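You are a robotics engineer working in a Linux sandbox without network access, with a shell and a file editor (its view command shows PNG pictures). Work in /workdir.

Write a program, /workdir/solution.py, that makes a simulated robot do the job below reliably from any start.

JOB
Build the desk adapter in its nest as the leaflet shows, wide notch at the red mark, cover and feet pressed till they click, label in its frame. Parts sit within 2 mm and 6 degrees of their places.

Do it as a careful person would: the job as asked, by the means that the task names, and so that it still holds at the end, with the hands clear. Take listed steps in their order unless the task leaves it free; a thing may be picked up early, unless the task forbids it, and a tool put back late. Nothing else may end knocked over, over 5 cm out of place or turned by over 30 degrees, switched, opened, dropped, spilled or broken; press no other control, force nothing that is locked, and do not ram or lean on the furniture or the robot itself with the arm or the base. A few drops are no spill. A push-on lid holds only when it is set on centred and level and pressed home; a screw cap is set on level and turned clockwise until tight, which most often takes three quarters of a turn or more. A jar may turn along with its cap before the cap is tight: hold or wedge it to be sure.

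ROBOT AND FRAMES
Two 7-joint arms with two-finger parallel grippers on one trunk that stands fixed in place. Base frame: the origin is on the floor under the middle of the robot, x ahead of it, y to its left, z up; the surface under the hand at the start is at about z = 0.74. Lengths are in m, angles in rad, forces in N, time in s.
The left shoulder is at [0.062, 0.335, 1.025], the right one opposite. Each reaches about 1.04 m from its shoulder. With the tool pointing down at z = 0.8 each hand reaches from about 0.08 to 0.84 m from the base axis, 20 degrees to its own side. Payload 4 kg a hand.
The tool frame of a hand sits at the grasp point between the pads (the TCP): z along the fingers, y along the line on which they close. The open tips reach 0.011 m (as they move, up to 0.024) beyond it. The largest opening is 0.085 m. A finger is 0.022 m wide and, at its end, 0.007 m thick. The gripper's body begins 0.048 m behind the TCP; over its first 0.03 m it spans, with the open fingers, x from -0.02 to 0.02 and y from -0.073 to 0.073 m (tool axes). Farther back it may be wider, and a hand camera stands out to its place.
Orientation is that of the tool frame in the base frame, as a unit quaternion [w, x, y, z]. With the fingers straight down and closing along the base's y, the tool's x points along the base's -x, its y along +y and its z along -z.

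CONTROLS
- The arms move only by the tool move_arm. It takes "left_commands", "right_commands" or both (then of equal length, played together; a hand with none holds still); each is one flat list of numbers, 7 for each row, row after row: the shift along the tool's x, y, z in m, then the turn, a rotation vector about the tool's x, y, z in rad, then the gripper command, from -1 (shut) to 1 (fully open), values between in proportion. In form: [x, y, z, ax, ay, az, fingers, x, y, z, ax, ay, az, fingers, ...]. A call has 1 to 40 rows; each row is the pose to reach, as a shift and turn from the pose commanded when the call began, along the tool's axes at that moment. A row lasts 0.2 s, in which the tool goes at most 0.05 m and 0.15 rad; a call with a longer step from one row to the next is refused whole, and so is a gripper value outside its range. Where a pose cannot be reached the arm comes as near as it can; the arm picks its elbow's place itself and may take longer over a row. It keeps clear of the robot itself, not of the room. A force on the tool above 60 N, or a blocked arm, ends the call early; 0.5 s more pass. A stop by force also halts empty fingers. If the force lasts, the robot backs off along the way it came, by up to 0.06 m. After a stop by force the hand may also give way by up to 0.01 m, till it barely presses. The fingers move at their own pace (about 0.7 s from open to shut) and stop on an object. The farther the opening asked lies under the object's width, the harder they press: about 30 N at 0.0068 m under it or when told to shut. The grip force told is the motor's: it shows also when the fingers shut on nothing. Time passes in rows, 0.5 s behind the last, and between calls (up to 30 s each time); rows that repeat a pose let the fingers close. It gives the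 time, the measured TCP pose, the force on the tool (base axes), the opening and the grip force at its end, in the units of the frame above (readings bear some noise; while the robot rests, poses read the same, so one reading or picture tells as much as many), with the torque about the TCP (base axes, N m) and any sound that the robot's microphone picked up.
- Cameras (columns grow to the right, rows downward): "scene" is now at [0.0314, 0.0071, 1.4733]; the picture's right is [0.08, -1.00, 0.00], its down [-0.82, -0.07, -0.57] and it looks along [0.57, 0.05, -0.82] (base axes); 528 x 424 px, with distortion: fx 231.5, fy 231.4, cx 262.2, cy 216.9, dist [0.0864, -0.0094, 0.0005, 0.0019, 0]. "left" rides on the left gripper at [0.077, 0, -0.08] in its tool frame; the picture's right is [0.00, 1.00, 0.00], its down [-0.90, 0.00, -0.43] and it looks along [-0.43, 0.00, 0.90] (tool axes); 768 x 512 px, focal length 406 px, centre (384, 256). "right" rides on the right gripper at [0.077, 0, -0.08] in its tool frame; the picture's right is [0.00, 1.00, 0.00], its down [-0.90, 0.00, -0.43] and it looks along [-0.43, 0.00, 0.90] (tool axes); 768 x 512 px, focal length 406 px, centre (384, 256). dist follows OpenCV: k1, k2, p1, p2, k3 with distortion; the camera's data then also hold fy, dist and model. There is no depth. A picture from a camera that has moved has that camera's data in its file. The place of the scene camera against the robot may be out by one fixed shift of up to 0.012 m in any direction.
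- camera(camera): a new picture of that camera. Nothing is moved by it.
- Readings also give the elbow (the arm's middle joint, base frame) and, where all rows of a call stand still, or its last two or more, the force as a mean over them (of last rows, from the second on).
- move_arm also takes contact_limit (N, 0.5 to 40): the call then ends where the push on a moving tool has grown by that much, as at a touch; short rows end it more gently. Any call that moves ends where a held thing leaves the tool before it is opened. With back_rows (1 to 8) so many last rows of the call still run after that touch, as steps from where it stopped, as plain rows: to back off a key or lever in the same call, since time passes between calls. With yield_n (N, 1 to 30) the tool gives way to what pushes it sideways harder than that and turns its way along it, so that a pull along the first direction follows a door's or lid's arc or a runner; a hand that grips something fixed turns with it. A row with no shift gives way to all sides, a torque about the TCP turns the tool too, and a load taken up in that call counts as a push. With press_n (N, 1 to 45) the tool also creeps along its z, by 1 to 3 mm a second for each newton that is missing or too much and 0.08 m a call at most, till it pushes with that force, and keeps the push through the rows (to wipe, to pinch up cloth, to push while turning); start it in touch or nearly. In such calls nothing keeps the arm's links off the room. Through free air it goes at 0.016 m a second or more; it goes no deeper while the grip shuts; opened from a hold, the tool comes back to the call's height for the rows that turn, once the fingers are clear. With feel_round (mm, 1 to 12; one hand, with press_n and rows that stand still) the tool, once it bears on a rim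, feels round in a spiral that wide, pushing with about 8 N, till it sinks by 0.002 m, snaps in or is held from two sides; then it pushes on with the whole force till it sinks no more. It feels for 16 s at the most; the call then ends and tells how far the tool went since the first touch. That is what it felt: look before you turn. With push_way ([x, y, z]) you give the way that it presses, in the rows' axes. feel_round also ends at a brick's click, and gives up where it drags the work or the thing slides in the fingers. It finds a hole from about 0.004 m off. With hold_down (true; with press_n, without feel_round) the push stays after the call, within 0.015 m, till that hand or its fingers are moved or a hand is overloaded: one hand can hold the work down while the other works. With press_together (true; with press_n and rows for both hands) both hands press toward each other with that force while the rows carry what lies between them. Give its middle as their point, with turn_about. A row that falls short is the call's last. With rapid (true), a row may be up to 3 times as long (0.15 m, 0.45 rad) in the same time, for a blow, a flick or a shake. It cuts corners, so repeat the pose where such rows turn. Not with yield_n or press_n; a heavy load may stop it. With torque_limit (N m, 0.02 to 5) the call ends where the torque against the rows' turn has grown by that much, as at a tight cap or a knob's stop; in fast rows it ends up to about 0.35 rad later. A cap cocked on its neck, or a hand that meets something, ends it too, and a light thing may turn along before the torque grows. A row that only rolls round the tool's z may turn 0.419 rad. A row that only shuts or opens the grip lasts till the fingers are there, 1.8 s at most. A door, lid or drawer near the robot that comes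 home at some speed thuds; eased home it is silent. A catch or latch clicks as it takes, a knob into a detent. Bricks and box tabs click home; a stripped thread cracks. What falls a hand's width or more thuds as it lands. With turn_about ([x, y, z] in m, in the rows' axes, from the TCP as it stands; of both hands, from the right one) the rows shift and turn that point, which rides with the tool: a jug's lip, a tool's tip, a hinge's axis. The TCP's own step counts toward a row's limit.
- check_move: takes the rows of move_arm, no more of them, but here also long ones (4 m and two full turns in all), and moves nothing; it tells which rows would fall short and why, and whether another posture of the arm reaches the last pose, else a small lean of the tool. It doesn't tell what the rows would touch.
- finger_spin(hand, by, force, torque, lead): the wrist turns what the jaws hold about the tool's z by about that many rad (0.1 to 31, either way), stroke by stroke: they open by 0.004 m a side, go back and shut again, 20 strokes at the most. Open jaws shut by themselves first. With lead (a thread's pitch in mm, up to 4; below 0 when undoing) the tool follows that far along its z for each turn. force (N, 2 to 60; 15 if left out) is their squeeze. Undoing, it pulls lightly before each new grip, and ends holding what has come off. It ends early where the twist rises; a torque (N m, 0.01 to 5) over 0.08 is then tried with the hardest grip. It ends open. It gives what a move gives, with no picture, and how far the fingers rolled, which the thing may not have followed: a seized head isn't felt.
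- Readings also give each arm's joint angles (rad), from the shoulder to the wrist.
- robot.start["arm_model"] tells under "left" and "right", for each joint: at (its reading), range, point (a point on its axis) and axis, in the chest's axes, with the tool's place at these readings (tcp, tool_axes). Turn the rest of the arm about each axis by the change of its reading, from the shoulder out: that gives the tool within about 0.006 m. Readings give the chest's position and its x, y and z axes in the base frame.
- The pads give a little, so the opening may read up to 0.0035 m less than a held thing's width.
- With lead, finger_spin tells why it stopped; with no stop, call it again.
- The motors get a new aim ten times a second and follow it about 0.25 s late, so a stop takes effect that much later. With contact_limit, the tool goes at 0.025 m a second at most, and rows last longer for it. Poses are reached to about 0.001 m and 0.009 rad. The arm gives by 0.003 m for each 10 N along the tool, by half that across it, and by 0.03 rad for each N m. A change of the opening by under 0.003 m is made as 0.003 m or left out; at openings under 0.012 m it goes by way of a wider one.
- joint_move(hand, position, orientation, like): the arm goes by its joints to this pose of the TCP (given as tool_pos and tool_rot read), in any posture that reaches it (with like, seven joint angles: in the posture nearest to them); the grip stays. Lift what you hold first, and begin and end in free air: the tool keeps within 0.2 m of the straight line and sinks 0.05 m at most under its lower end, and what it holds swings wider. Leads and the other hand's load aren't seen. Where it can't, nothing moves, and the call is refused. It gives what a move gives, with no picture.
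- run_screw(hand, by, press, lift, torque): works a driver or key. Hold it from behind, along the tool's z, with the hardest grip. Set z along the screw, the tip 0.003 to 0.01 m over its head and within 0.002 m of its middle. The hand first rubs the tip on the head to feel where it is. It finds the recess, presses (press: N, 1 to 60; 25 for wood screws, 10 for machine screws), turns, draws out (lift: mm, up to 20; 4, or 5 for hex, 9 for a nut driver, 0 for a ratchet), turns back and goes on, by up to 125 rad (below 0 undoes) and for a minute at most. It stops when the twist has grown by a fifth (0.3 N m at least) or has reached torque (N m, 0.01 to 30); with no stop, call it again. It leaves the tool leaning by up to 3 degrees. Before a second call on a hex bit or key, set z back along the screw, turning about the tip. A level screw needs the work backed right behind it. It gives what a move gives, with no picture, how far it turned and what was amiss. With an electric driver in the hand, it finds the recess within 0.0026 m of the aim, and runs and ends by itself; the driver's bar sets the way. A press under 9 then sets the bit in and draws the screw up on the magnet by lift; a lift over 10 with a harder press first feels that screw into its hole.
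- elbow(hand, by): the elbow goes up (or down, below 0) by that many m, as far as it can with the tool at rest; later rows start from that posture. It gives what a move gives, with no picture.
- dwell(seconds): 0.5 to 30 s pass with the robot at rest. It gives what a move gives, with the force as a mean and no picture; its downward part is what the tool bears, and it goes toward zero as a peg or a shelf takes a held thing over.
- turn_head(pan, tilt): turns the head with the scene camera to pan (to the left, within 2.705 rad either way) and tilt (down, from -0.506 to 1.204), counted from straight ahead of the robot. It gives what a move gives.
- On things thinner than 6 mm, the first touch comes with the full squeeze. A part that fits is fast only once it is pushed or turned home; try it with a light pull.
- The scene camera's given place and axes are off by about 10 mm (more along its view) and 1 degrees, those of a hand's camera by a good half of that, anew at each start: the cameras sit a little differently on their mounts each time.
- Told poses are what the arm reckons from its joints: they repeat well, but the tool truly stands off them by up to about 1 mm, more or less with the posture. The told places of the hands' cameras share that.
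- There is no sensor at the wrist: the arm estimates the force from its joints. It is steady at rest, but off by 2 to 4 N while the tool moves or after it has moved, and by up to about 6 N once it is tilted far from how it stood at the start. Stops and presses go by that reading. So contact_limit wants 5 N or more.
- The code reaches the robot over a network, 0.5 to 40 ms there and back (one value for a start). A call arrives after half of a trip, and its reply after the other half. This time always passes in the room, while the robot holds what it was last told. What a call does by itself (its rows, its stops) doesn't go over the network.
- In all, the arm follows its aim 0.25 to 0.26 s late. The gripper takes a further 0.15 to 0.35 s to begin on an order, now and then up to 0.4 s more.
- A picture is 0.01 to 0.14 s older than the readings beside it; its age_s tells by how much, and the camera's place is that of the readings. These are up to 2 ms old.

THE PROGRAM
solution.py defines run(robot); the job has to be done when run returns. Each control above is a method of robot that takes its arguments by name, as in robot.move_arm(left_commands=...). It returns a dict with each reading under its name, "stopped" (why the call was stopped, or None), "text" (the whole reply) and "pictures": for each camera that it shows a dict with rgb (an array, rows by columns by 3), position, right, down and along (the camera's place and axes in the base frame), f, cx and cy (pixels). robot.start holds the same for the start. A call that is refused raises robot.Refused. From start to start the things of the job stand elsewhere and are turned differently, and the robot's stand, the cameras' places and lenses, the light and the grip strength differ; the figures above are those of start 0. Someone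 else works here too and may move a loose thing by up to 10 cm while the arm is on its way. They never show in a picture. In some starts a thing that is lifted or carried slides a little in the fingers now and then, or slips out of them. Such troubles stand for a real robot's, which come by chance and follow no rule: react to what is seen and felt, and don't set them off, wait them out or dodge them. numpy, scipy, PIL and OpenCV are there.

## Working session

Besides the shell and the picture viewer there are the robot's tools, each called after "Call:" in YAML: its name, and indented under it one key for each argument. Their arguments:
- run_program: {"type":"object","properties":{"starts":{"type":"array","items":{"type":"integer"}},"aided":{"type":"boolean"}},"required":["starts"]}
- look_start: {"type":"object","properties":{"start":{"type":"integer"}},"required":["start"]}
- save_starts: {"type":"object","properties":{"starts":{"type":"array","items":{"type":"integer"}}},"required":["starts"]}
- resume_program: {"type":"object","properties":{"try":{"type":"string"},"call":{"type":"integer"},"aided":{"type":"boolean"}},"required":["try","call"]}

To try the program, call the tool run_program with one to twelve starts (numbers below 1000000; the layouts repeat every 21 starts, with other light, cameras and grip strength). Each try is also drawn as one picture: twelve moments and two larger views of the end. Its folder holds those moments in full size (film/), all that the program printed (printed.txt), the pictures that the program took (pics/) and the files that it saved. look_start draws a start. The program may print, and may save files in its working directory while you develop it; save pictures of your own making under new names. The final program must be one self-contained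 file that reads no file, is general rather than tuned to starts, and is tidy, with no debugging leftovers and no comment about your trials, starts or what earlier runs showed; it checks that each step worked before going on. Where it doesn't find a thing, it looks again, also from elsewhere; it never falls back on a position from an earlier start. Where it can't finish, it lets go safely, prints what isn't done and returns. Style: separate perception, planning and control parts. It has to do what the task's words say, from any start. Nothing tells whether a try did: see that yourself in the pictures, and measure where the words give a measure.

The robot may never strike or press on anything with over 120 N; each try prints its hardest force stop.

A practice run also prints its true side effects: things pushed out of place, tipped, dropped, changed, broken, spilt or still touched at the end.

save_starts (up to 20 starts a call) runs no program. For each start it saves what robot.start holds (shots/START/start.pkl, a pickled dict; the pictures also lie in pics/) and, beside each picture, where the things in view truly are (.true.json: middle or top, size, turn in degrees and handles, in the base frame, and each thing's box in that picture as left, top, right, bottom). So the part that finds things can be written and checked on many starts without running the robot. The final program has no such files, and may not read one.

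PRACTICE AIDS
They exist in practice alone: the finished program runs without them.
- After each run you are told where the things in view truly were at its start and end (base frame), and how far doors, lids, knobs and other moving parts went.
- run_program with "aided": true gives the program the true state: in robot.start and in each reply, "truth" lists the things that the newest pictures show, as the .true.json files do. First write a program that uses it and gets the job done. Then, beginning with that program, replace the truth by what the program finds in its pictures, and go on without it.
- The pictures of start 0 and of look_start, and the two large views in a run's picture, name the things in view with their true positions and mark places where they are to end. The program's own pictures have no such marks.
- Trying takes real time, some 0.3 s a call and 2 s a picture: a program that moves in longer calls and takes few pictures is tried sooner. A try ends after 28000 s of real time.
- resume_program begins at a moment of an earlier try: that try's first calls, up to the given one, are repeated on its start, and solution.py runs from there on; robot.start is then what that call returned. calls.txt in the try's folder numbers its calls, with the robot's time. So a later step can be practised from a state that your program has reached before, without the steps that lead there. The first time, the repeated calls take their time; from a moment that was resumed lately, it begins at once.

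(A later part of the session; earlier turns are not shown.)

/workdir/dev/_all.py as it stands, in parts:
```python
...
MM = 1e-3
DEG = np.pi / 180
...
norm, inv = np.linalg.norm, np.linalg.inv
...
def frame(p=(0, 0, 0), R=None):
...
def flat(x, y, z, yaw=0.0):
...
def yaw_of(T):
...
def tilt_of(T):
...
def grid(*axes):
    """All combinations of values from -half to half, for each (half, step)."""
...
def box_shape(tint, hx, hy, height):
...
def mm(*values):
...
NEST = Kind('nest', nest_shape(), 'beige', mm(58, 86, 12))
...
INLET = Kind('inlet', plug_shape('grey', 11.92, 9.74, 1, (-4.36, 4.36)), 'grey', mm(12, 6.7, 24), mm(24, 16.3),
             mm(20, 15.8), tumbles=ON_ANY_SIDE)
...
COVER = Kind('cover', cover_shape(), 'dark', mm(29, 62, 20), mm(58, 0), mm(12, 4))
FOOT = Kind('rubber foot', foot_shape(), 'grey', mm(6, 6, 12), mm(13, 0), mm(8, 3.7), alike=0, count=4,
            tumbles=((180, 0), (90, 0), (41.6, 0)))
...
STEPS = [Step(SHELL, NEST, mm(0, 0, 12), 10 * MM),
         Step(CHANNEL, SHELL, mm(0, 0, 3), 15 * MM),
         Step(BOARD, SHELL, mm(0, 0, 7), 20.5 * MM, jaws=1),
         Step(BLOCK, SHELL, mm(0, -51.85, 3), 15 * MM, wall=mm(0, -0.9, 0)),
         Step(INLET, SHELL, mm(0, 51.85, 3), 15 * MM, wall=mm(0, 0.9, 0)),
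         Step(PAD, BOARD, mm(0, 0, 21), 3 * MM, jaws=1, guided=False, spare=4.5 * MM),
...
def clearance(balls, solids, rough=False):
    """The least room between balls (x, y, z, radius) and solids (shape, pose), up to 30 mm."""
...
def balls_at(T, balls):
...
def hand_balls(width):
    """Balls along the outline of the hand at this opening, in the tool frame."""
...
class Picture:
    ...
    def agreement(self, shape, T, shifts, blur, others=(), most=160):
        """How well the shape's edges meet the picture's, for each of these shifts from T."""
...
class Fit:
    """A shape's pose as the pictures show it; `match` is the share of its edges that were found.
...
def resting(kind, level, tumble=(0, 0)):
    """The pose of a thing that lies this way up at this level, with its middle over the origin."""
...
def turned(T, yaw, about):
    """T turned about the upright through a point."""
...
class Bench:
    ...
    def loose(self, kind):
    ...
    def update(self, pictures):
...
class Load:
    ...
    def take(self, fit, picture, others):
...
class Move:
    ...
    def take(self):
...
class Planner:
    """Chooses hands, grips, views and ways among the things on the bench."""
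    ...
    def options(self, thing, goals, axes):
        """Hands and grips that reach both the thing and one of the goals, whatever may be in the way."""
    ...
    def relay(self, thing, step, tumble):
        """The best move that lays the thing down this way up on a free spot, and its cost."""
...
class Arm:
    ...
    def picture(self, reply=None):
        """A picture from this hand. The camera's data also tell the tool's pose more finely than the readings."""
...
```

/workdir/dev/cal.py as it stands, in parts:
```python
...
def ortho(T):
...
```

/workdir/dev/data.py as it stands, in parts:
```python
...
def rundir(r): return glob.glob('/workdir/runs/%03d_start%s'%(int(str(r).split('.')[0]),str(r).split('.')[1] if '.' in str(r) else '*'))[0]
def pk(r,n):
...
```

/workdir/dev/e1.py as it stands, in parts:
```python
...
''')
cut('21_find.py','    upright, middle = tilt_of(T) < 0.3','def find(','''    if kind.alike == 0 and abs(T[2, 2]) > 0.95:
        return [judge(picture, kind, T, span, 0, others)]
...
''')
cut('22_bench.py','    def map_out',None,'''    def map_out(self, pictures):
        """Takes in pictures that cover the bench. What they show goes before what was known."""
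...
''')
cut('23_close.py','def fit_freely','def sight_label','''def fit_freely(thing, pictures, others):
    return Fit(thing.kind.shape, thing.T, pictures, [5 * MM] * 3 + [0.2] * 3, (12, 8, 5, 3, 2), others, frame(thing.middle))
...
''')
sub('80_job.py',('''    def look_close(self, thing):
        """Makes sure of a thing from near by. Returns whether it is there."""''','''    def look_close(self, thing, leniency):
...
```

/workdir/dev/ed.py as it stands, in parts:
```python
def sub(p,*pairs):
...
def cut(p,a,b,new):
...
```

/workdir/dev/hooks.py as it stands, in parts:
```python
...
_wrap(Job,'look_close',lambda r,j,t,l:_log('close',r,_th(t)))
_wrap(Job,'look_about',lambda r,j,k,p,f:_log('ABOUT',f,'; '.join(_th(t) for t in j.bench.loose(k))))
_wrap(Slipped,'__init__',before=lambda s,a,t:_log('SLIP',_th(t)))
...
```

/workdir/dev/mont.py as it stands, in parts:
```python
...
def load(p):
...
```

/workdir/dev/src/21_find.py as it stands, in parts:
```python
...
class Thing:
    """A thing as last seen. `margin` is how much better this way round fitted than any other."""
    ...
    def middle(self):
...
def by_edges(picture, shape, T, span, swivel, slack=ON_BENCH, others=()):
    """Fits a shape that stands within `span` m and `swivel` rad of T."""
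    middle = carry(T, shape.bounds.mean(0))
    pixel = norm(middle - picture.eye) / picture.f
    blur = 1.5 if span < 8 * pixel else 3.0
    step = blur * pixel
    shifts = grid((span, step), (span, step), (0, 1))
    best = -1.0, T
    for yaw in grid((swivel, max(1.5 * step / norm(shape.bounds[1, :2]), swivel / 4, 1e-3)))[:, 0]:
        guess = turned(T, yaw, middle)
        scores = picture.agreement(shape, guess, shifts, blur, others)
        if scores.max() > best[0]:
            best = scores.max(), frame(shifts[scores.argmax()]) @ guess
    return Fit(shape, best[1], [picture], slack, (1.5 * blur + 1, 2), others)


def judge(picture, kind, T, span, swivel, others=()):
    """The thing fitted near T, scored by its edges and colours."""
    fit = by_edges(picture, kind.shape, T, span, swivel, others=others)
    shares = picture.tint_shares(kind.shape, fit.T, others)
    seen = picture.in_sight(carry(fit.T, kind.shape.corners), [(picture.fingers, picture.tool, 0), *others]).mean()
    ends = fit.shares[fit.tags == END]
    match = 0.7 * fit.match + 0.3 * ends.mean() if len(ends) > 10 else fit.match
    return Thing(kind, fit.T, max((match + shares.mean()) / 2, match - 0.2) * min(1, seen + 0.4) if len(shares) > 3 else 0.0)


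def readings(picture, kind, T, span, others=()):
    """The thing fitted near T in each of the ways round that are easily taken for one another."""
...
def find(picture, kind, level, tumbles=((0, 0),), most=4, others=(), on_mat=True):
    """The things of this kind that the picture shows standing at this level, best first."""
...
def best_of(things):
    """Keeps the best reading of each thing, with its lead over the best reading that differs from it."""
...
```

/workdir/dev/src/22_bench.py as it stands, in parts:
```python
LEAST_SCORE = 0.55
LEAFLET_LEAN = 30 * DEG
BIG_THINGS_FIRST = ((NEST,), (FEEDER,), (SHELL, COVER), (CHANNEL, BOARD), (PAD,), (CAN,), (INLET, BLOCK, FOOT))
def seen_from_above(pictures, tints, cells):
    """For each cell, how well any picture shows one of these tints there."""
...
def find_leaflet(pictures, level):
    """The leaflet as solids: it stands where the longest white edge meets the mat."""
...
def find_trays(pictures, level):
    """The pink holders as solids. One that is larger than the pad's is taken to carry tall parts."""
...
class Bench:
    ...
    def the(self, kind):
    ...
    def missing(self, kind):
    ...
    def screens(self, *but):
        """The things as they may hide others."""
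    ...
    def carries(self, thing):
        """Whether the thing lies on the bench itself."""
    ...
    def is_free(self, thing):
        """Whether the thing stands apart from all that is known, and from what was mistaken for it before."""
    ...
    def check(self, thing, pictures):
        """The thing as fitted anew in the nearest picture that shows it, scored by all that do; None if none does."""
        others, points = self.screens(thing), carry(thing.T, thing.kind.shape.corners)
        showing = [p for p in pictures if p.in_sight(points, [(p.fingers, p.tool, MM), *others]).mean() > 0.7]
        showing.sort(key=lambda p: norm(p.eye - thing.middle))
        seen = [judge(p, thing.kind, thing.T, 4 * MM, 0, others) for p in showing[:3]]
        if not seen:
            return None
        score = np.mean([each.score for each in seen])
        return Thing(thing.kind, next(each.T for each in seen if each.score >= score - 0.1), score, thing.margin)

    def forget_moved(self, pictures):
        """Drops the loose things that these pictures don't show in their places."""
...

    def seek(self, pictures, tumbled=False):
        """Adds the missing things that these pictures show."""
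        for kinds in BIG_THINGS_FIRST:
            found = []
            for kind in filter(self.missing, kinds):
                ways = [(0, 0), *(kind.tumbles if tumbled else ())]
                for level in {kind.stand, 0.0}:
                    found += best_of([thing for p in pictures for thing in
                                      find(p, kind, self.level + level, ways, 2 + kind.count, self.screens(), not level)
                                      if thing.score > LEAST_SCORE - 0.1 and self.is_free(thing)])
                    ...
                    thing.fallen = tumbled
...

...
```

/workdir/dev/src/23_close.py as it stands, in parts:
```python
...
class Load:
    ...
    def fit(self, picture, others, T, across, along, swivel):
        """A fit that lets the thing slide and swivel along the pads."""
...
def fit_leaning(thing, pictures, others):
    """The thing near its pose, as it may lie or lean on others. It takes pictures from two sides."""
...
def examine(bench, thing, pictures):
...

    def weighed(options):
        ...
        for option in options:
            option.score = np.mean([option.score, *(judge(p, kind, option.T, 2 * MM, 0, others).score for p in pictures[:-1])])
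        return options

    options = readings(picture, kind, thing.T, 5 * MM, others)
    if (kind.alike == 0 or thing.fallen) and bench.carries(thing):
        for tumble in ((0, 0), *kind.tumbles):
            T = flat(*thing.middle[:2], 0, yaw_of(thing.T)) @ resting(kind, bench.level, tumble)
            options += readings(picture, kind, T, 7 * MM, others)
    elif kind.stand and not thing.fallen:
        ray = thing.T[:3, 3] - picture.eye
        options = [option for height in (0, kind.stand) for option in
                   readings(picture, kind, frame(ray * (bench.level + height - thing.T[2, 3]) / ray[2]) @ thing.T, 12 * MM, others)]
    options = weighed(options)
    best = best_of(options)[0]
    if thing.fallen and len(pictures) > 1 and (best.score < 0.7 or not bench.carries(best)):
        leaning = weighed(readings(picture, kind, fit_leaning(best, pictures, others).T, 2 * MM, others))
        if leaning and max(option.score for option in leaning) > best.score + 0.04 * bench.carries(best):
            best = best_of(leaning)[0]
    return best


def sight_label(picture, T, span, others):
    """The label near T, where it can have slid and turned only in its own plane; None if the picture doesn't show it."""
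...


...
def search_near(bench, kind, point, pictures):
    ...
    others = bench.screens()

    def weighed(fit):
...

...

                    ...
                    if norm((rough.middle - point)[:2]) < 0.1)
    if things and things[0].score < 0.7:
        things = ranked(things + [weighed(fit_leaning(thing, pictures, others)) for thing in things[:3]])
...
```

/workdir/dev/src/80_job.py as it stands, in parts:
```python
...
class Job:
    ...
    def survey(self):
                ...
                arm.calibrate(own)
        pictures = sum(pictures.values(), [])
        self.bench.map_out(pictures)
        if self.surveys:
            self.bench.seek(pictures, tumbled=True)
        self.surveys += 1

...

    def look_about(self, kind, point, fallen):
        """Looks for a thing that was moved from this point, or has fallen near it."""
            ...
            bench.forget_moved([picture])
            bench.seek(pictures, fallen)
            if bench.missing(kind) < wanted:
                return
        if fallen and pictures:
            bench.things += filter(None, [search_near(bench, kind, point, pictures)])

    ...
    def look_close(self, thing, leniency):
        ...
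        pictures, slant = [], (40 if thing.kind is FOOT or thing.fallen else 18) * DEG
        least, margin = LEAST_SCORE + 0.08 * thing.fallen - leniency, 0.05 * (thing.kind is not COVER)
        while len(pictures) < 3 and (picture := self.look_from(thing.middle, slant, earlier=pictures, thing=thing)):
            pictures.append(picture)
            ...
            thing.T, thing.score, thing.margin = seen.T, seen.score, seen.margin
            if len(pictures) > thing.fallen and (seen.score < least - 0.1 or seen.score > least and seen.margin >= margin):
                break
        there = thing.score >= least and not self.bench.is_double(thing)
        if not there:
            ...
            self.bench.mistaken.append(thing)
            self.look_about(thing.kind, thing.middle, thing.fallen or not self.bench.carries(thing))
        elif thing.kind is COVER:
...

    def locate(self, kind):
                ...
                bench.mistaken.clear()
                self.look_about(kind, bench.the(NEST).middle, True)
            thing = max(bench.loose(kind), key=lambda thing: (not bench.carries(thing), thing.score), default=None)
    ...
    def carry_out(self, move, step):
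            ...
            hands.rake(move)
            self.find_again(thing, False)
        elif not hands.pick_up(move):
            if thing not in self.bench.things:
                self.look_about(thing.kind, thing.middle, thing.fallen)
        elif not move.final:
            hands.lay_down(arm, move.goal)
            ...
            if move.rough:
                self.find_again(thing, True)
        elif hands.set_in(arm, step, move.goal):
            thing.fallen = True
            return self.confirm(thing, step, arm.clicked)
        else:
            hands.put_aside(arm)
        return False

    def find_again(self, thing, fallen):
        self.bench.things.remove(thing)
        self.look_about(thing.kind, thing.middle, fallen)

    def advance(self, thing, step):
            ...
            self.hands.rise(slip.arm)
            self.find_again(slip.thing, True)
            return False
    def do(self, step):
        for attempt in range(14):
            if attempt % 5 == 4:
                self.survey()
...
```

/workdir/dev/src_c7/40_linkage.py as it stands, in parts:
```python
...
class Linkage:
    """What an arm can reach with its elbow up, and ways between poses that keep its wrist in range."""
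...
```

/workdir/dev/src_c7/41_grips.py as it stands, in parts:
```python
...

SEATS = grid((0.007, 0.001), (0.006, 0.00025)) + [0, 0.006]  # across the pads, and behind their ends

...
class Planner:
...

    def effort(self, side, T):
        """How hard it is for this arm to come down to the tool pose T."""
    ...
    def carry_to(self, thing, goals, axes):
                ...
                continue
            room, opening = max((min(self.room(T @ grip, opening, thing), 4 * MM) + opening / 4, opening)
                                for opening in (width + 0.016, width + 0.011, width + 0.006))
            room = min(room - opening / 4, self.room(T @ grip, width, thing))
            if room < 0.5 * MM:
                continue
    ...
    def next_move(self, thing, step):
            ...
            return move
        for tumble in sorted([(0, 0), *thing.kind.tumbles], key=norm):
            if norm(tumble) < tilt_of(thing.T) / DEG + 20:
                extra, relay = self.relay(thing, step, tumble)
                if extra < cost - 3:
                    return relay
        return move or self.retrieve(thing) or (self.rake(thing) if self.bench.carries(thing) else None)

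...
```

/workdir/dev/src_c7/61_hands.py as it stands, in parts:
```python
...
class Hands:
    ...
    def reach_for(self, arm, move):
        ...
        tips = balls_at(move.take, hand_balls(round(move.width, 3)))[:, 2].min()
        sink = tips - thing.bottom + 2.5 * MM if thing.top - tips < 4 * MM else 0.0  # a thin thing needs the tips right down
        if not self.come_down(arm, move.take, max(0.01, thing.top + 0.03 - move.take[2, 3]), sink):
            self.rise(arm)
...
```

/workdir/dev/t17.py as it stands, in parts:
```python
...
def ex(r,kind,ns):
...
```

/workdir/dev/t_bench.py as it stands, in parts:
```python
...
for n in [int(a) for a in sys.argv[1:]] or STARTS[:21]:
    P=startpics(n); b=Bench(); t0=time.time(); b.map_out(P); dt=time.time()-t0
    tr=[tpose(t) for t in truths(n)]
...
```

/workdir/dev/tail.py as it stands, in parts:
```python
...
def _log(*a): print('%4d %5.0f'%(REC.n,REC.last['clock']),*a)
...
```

View /workdir/dev/v.png

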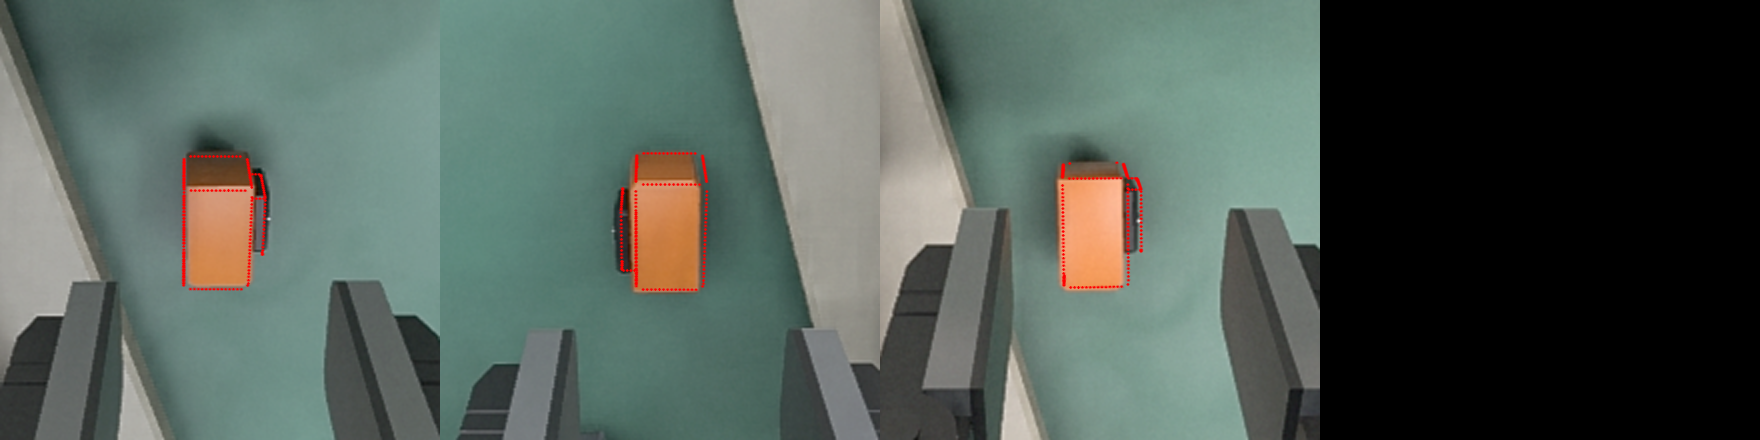

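```bash
cd /workdir/dev; cat > t20.py <<'E'
from t_plan import *
from cal import ortho
def at(r,n,snap):
    p,b=pk(r,n); d=pickle.load(open(rundir(r)+'/snap%02d.pk'%snap,'rb')); b.bare=d['bare']; b.fixtures=[(box_shape('pink',*(bd[1]*1e3)),T) for bd,T in d['fix']]
    for t in b.things: t.T=ortho(t.T)
    s=pickle.load(open('/workdir/shots/0/start.pkl','rb')); s.update(d['start'])
    return b,Planner(b,{k:Linkage(s,k) for k in('left','right')})
def show(m): return m and ('RAKE' if isinstance(m,Rake) else '%s %s lean %.0f/%.0f head %.0f w %.1f o%.0f -> %s y%.0f t%.0f'%(m.side,'final' if m.final else 'ROUGH' if m.rough else 'relay',np.arcsin(m.take[2,0])/DEG,np.arcsin((m.goal@m.grip)[2,0])/DEG,yaw_of(m.take)/DEG,m.width*1e3,(m.opening-m.width)*1e3,(m.goal[:2,3]*1e3).round(),yaw_of(m.goal)/DEG,tilt_of(m.goal)/DEG))
if __name__=='__main__':
    b,pl=at('31.52',195,4); t=b.loose(INLET)[0]; print(t.T.round(3)); step=STEPS[4]
    T0=t.T
    for yaw in range(0,360,45):
        t.T=turned(T0,yaw*DEG,t.middle); t0=time.time(); c,m=pl.relay(t,step,(0,0)); print(yaw,round(c,2),show(m),len(list(pl.options(t,[resting(INLET,.74)@frame((.45,0,0))],[0]))),'%.1f'%(time.time()-t0))
E
python t20.py; cat src/40_linkage.py | sed -n 1,73p
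```

```text
[[-1.     0.    -0.002  0.455]
 [ 0.002  0.001 -1.     0.012]
 [-0.    -1.    -0.001  0.75 ]
 [ 0.     0.     0.     1.   ]]
0 5.58 left relay lean -40/50 head 90 w 24.0 o16 -> [450.   0.] y-90 t0 8 3.2
45 6.08 right relay lean -40/50 head 135 w 24.0 o11 -> [450.   0.] y-90 t0 6 2.9
90 5.79 right relay lean 40/-50 head -0 w 24.0 o16 -> [450.   0.] y45 t0 4 2.9
135 6.11 left relay lean -40/50 head -135 w 24.0 o11 -> [450.   0.] y-90 t0 6 2.9
180 5.58 left relay lean 40/-50 head 90 w 24.0 o16 -> [450.   0.] y-45 t0 8 3.1
225 5.48 right relay lean 50/-40 head 135 w 24.0 o16 -> [450.   0.] y0 t0 7 3.1
270 5.26 left relay lean 50/-40 head 180 w 24.0 o16 -> [450.   0.] y-45 t0 6 3.1
315 4.98 left relay lean 60/-30 head -135 w 24.0 o16 -> [450.   0.] y-90 t0 7 2.8
# ======================================================================================== Planning


class Linkage:
    """What an arm can reach with its elbow up, and ways between poses that keep its wrist in range."""

    def __init__(self, start, side):
        model = start['arm_model'][side]
        joints = np.array(model['point'])
        self.shoulder = np.array(start['chest position']) + [*joints[0, :2], joints[1, 2]]
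        self.upper, self.fore = norm(joints[3] - joints[1]), norm(joints[5] - joints[3])
        self.hand, self.sense = norm(model['tcp'] - joints[5]), -np.sign(model['axis'][0][2])

    def forearm(self, point, along):
        """Distance from shoulder to wrist, and the forearm's axes, for a tool at `point`."""
        way = point - self.hand * along - self.shoulder
        d = norm(way)
        at_wrist = np.arccos(np.clip((d * d + self.fore ** 2 - self.upper ** 2) / (2 * d * self.fore), -1, 1))
        slope = at_wrist - np.arcsin(way[2] / d)
        return d, hand_axes(np.arctan2(way[1], way[0]), np.pi / 2 - slope)

    def posture(self, T):
        """Stretch of the arm, bend of the wrist, the tool's whole roll, and the last joint's part of it."""
        stretch, axes = self.forearm(T[:3, 3], T[:3, 2])
        local = axes.T @ T[:3, :3]
        bend, roll = tilt_of(local), yaw_of(local)
        sideways = wrap(np.arctan2(-local[1, 2], -local[0, 2]), np.pi if local[0, 2] > 0.3 else 2 * np.pi)
        if abs(sideways) > np.pi / 2 and bend < 1.0:
            sideways = wrap(sideways, np.pi)
        return stretch, bend, roll, roll - sideways * min(1.0, bend / 0.8)

    def elbow(self, T):
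        return T[:3, 3] - self.hand * T[:3, 2] - self.fore * self.forearm(T[:3, 3], T[:3, 2])[1][:, 2]

    def angles(self, T):
        """The joint angles for T with the elbow up."""
        stretch, bend, roll, last = self.posture(T)
        axes, elbow = self.forearm(T[:3, 3], T[:3, 2])[1], self.elbow(T) - self.shoulder
        rise = np.arccos(np.clip(elbow[2] / self.upper, -1, 1))
        fold = np.arccos(np.clip(unit(elbow) @ axes[:, 2], -1, 1))
        heading = np.arctan2(axes[0, 1], -axes[1, 1])
        if T[:3, 2] @ axes[:, 0] > 0 and abs(roll - last) < np.pi / 2:
            bend = -bend
        return [float(a) for a in (-self.sense * heading, rise, 0, fold, self.sense * (roll - last), bend, self.sense * last)]

    def strain(self, T):
        """0 for an easy pose, 1 at the edge of the arm's range, infinite beyond it."""
        stretch, bend, roll, last = self.posture(T)
        full = self.upper + self.fore
        worst = max((stretch - 0.93 * full) / (0.06 * full), (0.32 - stretch) / 0.055, (bend - 1.7) / 0.27,
                    (max(abs(roll), abs(last)) - 2.55) / 0.4, 0.0)
        return worst if worst <= 1 else np.inf

    def within(self, T):
        """T, drawn toward the shoulder or pushed off it as far as it takes to be in reach."""
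        way = T[:3, 3] - self.hand * T[:3, 2] - self.shoulder
        wanted = np.clip(norm(way), 0.27, 0.985 * (self.upper + self.fore))
        shift = np.sqrt(max(wanted ** 2 - way[2] ** 2, 0)) - norm(way[:2])
        return frame(unit(way * [1, 1, 0]) * shift) @ T

    def sweep(self, A, B, roll=None, count=24):
        """Poses along the straight line from A to B; `roll` tells which way round the wrist now stands."""
        first, last = self.posture(A)[2], self.posture(B)[2]
        if roll is not None:
            first = roll + wrap(first - roll)
        if gap_between(A, B)[1] < 0.3 and abs(first + wrap(last - first)) < 3.4:
            return [blend(A, B, s) for s in np.linspace(0, 1, count)]
        tip, poses = swing(A[:3, 2], B[:3, 2]), []
        for s in np.linspace(0, 1, count):
            point, along = A[:3, 3] + s * (B[:3, 3] - A[:3, 3]), turn(tip * s) @ A[:3, 2]
            axes = self.forearm(point, along)[1]
            poses.append(frame(point, turn(swing(axes[:, 2], along)) @ axes @ turn(EZ * (first + s * (last - first)))))
        return poses
```

```bash
cd /workdir/dev; cat > e2.py <<'E'
from ed import *
cut('21_find.py',"    best = -1.0, T\n    for yaw in grid((swivel","def judge","""    guesses = [turned(T, yaw, middle)
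               for yaw in grid((swivel, max(1.5 * step / norm(shape.bounds[1, :2]), swivel / 4, 1e-3)))[:, 0]]
    scores = np.array([picture.agreement(shape, guess, shifts, blur, others) for guess in guesses])
    tops, fits = scores.max(0), []
    while len(fits) < 3 and (not fits or tops.max() > 0.8 * scores.max() > 0):
        k = tops.argmax()
        guess = frame(shifts[k]) @ guesses[scores[:, k].argmax()]
        fits.append(Fit(shape, guess, [picture], slack, (1.5 * blur + 1, 2), others))
        tops[norm(shifts - shifts[k], axis=1) < 2.1 * step] = -1
    return max(fits, key=lambda fit: fit.match)


""")
sub('22_bench.py',("LEAST_SCORE = 0.55\n","LEAST_SCORE, SURE_SCORE = 0.55, 0.7\n"))
cut('22_bench.py',"    def seek(",None,'''    def seek(self, pictures, upset=(), known=()):
        """Adds the missing things that these pictures show; those of the `upset` kinds may lie any way up.

        Things that were `known` before vie with the new finds.
        """
        for kinds in BIG_THINGS_FIRST:
            found = []
            for kind in filter(self.missing, kinds):
                ways = [(0, 0), *(kind.tumbles if kind in upset else ())]
                for level in {kind.stand, 0.0}:
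                    found += best_of([thing for p in pictures for thing in
                                      find(p, kind, self.level + level, ways, 2 + kind.count, self.screens(), not level)
                                      if thing.score > LEAST_SCORE - 0.1 and self.is_free(thing)])
            found = [seen for seen in (self.check(thing, pictures) for thing in found) if seen and seen.score > LEAST_SCORE]
            for thing in found:
                thing.fallen = thing.kind in upset
            found += [self.check(thing, pictures) or thing for thing in known if thing.kind in kinds]
            for thing in sorted(found, key=lambda thing: -thing.score):
                if self.missing(thing.kind) and self.is_free(thing):
                    self.things.append(thing)

    def update(self, pictures):
        self.forget_moved(pictures)
        self.seek(pictures)

    def map_out(self, pictures, upset):
        """Takes in pictures that cover the bench."""
        self.fixtures = find_leaflet(pictures, self.level) + find_trays(pictures, self.level)
        self.bare = seen_from_above(pictures, ['mat'], self.cells)
        self.forget_moved(pictures)
        known = [thing for thing in self.things if self.carries(thing) and thing.kind is not NEST]
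        self.things = [thing for thing in self.things if thing not in known]
        self.seek(pictures, upset, known)
''')
sub('22_bench.py',("return Thing(thing.kind, next(each.T for each in seen if each.score >= score - 0.1), score, thing.margin)",
"return replace(thing, T=next(each.T for each in seen if each.score >= score - 0.1), score=score)"))
cut('23_close.py',"    options = readings(picture, kind, thing.T, 5 * MM, others)","def sight_label",'''    options = readings(picture, kind, thing.T, 5 * MM, others)
    if kind.stand and not thing.fallen:
        ray = thing.T[:3, 3] - picture.eye
        options = [option for height in (0, kind.stand) for option in
                   readings(picture, kind, frame(ray * (bench.level + height - thing.T[2, 3]) / ray[2]) @ thing.T, 12 * MM, others)]
    elif bench.carries(thing) and (kind.alike == 0 or thing.fallen or best_of(options)[0].score < SURE_SCORE):
        for tumble in ((0, 0), *kind.tumbles):
            T = flat(*thing.middle[:2], 0, yaw_of(thing.T)) @ resting(kind, bench.level, tumble)
            options += readings(picture, kind, T, 7 * MM, others)
    best = best_of(weighed(options))[0]
    if kind.widths and len(pictures) > 1 and (best.score < SURE_SCORE or thing.fallen and not bench.carries(best)):
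        leaning = best_of(weighed(readings(picture, kind, fit_leaning(best, pictures, others).T, 2 * MM, others)))[0]
        if leaning.score > best.score + 0.04 * bench.carries(best):
            return leaning
    return best


''')
sub('23_close.py',("judge(p, kind, option.T, 2 * MM, 0, others)","judge(p, kind, option.T, 3 * MM, 0, others)"),("things[0].score < 0.7:","things[0].score < SURE_SCORE:"))
sub('80_job.py',("""        self.bench.map_out(pictures)
        if self.surveys:
            self.bench.seek(pictures, tumbled=True)
""","        self.bench.map_out(pictures, upset=[step.kind for step in STEPS if self.surveys])\n"),
("        pictures = sum(pictures.values(), [])\n        self.bench.map_out(pictures, ","        self.bench.map_out(sum(pictures.values(), []), "),
("def look_about(self, kind, point, fallen):","def look_about(self, kind, point):"),
("bench.seek(pictures, fallen)","bench.seek(pictures, upset=[kind])"),
("        if fallen and pictures:\n","        if kind.widths and len(pictures) == 2:\n"),
("        least, margin = LEAST_SCORE + 0.08 * thing.fallen - leniency, 0.05 * (thing.kind is not COVER)\n",""),
("            if len(pictures) > thing.fallen and (seen.score < least - 0.1 or seen.score > least and seen.margin >= margin):\n",
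"""            sure = seen.score > SURE_SCORE and (seen.margin > 0.05 or thing.kind is COVER)
            if len(pictures) > thing.fallen and (sure or seen.score < LEAST_SCORE - 0.15):
"""),
("there = thing.score >= least and","there = thing.score > SURE_SCORE - 0.05 - leniency and"),
("self.look_about(thing.kind, thing.middle, thing.fallen or not self.bench.carries(thing))","self.look_about(thing.kind, thing.middle)"),
("self.look_about(kind, bench.the(NEST).middle, True)","self.look_about(kind, bench.the(NEST).middle)"),
("self.find_again(thing, False)","self.find_again(thing)"),
("""            if thing not in self.bench.things:
                self.look_about(thing.kind, thing.middle, thing.fallen)
""","""            thing.fallen = True
            if thing not in self.bench.things:
                self.look_about(thing.kind, thing.middle)
"""),
("self.find_again(thing, True)","self.find_again(thing)"),("self.find_again(slip.thing, True)","self.find_again(slip.thing)"),
("""    def find_again(self, thing, fallen):
        self.bench.things.remove(thing)
        self.look_about(thing.kind, thing.middle, fallen)""","""    def find_again(self, thing):
        self.bench.things.remove(thing)
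        self.look_about(thing.kind, thing.middle)"""),
("""        for attempt in range(14):
            if attempt % 5 == 4:""","""        for attempt in range(24):
            if attempt % 8 == 7:"""))
sub('41_grips.py',("SEATS = grid((0.007, 0.001)","SEATS = grid((0.008, 0.001)"),
("""            room, opening = max((min(self.room(T @ grip, opening, thing), 4 * MM) + opening / 4, opening)
                                for opening in (width + 0.016, width + 0.011, width + 0.006))
            room = min(room - opening / 4, self.room(T @ grip, width, thing))
""","""            opening = self.opening(T @ grip, width, thing)
            room = min(self.room(T @ grip, opening, thing), self.room(T @ grip, width, thing), 4 * MM)
"""),
("""    def effort(self""",'''    def opening(self, T, width, thing):
        """The opening round a thing of this width that leaves the fingers room both inside and outside."""
        solids = self.bench.solids(thing)
        return width + max(mm(16, 11, 6), key=lambda extra: extra / 10 + min(
            extra / 2, clearance(balls_at(T, hand_balls(round(width + extra, 3))), solids)))

    def effort(self'''),
("""        for tumble in sorted([(0, 0), *thing.kind.tumbles], key=norm):
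            if norm(tumble) < tilt_of(thing.T) / DEG + 20:
                extra, relay = self.relay(thing, step, tumble)
                if extra < cost - 3:
""","""        for tumble in sorted([(0, 0), *thing.kind.tumbles], key=norm):
            gain = tilt_of(thing.T) / DEG - norm(tumble)
            if gain > -20:
                extra, relay = self.relay(thing, step, tumble)
                if relay and (gain > 20 or extra < cost - 3):
"""))
sub('61_hands.py',("""        sink = tips - thing.bottom + 2.5 * MM if thing.top - tips < 4 * MM else 0.0  # a thin thing needs the tips right down
""","""        shallow = thing.top - tips < 4 * MM or thing.kind is FOOT and tilt_of(thing.T) > 2
        sink = tips - thing.bottom + 2.5 * MM if shallow else 0.0  # there the tips have to go right down
"""))
sub('/workdir/dev/hooks.py',("lambda r,j,k,p,f:_log('ABOUT',f,","lambda r,j,k,p:_log('ABOUT',"))
sub('/workdir/dev/t_bench.py',("b.map_out(P)","b.map_out(P,())"))
E
python e2.py; python t17.py; python - <<'E'
from t17 import *
ex('31.88',FOOT,(607,609)); ex('31.52',INLET,(238,240))
E
python t_plan.py 2>&1 | cut -c1-200
```

```text
27.2 32 shell [473.1  67.7 741.9] y130 t0 s0.65 m0.04 0.6s
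27.2 34 shell [474.8  67.5 745.9] y129 t6 s0.84 m0.11 5.3s
27.2 36 shell [474.7  67.7 745.9] y129 t6 s0.84 m0.11 1.0s
27.2 near shell [474.6  67.3 745.9] y129 t6 s0.82 m1.00 5.5s
27.15 88 channel [604.  -47.3 740.4] y51 t0 s0.59 m1.00 0.2s
27.15 90 channel [599.6 -55.2 752.3] y51 t28 s0.69 m1.00 3.2s
27.15 near channel [599.3 -55.5 751.4] y50 t29 s0.84 m1.00 8.4s
27.9 131 block [473.6 -46.1 746.1] y135 t90 s0.62 m0.16 2.1s
27.9 133 block [473.3 -46.6 745.7] y135 t90 s0.61 m0.13 5.7s
27.9 135 block [473.7 -46.9 745.6] y135 t90 s0.67 m0.17 9.1s
27.9 163 block [473.4 -47.  746.1] y135 t90 s0.76 m0.13 2.9s
27.9 165 block [473.3 -46.9 745.9] y135 t90 s0.73 m0.11 3.5s
27.9 169 block [474.2 -44.8 745.7] y135 t90 s0.70 m0.26 8.9s
31.88 607 foot [460.1   7.4 752.1] y-180 t180 s0.83 m0.06 0.9s
31.88 609 foot [463.4   5.  752. ] y-173 t180 s0.74 m0.02 0.9s
0 t0 shel L0 | chan R0 | boar L0 | bloc R-8 | inle L-8 | pad L0 | can R0 | cove L0 | foot L0 | foot L0 | foot L0 | foot L0
1 t1 shel R0 | chan R0 | boar R0 | bloc R0 | inle R-8 | pad L8 | can R8 | cove L0 | foot L15 | foot R15 | foot R15 | foot L15
2 t0 shel L0 | chan L0 | boar R0 | bloc R0 | inle L-8 | pad L0 | can L0 | cove L0 | foot L8 | foot L0 | foot L0
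3 t3 shel RAKEr22 R8 | chan L15 | boar L0 | bloc R15 | inle L15 | pad L0 | can L0 | cove L0 | foot L8 | foot L8 | foot L22
4 t9 shel R0 | chan L0 | boar L0 | bloc L-8 | inle R8 | pad L0 | can R0 | cove L0 | foot L8 | foot R50/-40o6> L-30/60> L0 | foot L0 | foot L0
5 t1 shel L0 | chan R8 | boar R-8 | bloc L0 | inle L0 | pad L0 | can L8 | cove L0 | foot L0 | foot L0 | foot L0 | foot L15
6 t0 shel R0 | chan R8 | boar L0 | bloc R0 | inle R0 | pad L0 | can R0 | cove L0 | foot R0 | foot L0 | foot R8 | foot L8
7 t0 shel L0 | chan L0 | boar L8 | bloc R8 | inle L15 | pad L0 | can L0 | cove L0 | foot L0 | foot L0
8 t0 shel L0 | chan R8 | boar L0 | bloc R0 | inle L0 | pad L0 | can R22 | cove L0 | foot L0
9 t1 shel L0 | chan R0 | boar R-8 | bloc R0 | inle L0 | pad L0 | can L0 | cove L0 | foot L0 | foot L8
10 t10 shel R0 | chan R0 | boar R0 | bloc L0 | inle R0 | pad L8 | can R0 | cove R0 | foot R8 | foot L50/-40> L-30/60> L0 | foot L0 | foot L0
11 t9 shel L0 | chan L0 | boar L0 | bloc R0 | inle L8 | pad L0 | can L8 | cove L0 | foot L0 | foot L8 | foot L50/-40> L-30/60> L0 | foot L0
12 t1 shel L0 | chan L-8 | boar L-8 | bloc R15 | inle L0 | pad L0 | can L0 | cove L0 | foot L0 | foot L15 | foot L0 | foot L8
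13 t2 shel L0 | chan R8 | boar R8> L0 | bloc L0 | inle R15 | pad L8 | can R8 | cove L0 | foot L8 | foot L8 | foot L0
14 t3 shel L0 | chan RAKEr22 L38 | boar L0 | bloc L0 | inle L0 | pad L0 | can L0 | cove L0 | foot L0 | foot L0 | foot L0 | foot L0
15 t0 shel L0 | chan R8 | boar L8 | bloc R8 | inle R8 | pad L0 | can L0 | cove L0 | foot L0 | foot L0 | foot L0 | foot L0
16 t0 shel L0 | chan R8 | boar L0 | bloc R0 | inle L38 | pad L8 | can R8 | cove L0 | foot L8 | foot L8 | foot L0
17 t14 shel R8 | chan R8 | boar L0 | bloc R0 | inle R-8> L8 | pad L0 | can R15 | cove L0 | foot L8 | foot R15 | foot R50/-40> L-30/60> L0 | foot L0
18 t0 shel R8 | chan L8 | boar R-15 | bloc R0 | inle L8 | pad L8 | can L15 | cove L0 | foot L8 | foot L8 | foot L0
19 t3 shel R0 | chan R8 | boar L0 | bloc R0 | inle R15> L8 | pad L8 | can L0 | cove L0 | foot L8 | foot L22 | foot L0 | foot L0
20 t9 shel L0 | chan R0 | boar R0 | bloc R0 | inle R0 | pad L8 | can R0 | cove L0 | foot L8 | foot L50/-40> L-30/60> L0 | foot L0Traceback (most recent call last):
  File "<stdin>", line 2, in <module>
  File "/workdir/dev/t17.py", line 4, in ex
    P=[pk(r,n) for n in ns]; b=P[0][1]; P=[p for p,_ in P]; t=min(b.loose(kind),key=lambda t:norm(t.middle-P[0].tool[:3,3])); t.fallen=True
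                                                              ~~~^^^^^^^^^^^^^^^^^^^^^^^^^^^^^^^^^^^^^^^^^^^^^^^^^^^^^^^^^^^
ValueError: min() iterable argument is empty
```

```bash
cd /workdir/dev; wc -l src/*; cat t_plan.py
```

```text
   112 src/00_geometry.py
   114 src/10_shape.py
   218 src/11_models.py
    84 src/12_kinds.py
    39 src/13_room.py
   202 src/20_vision.py
   161 src/21_find.py
   157 src/22_bench.py
   192 src/23_close.py
    73 src/40_linkage.py
   328 src/41_grips.py
   137 src/60_arm.py
   217 src/61_hands.py
   119 src/62_label.py
   224 src/80_job.py
  2377 total
from data import *
W=pickle.load(open('layouts.pk','rb')); K={k.name:k for k in list(NAMES.values())+[NEST]}
def mk(n):
    P=startpics(n); b=Bench(); b.fixtures=find_leaflet(P,0.74)+find_trays(P,0.74); b.bare=seen_from_above(P,['mat'],b.cells)
    b.bare[(b.cells[...,0]>0.31)&(b.cells[...,0]<0.5)&(abs(b.cells[...,1]-W[n][0][1][1,3])<0.38)]=1
    b.things=[Thing(K[nm],T) for nm,T in W[n] if nm!='label']; b.the(NEST).T[2,3]=0.74
    s=pickle.load(open(f'/workdir/shots/{n}/start.pkl','rb'))
    return b,Planner(b,{k:Linkage(s,k) for k in('left','right')})
if __name__=='__main__':
  for n in [int(a) for a in sys.argv[1:]] or range(21):
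    b,pl=mk(n); out=[]; t0=time.time()
    for st in STEPS:
        if not b.loose(st.kind): continue
        th=b.loose(st.kind)[0]; o=st.kind.name.split()[-1][:4]
        for i in range(5):
            m=pl.next_move(th,st)
            if m is None: o+=' NONE'; break
            if isinstance(m,Rake): o+=' RAKE%s%d'%(m.side[0],np.arcsin(m.begin[2,0])/DEG); th.T=m.end@inv(m.begin)@th.T; continue
            l=lambda T: int(round(np.arcsin(T[2,0])/DEG))
            o+=' %s%d'%(m.side[0].upper(),l(m.take))+('/%d'%l(m.goal@m.grip) if abs(l(m.take)-l(m.goal@m.grip))>2 else '')+('r%d'%round(np.arcsin(m.take[2,1])/DEG) if abs(m.take[2,1])>0.05 else '')+('' if m.opening-m.width>0.015 else 'o%d'%round((m.opening-m.width)*1e3))+('' if m.final else '>')
            th.T=m.goal
            if m.final: break
        th.T=b.place_for(st); th.built=True; out.append(o)
    print(n,'t%.0f'%(time.time()-t0),' | '.join(out),flush=True)
```

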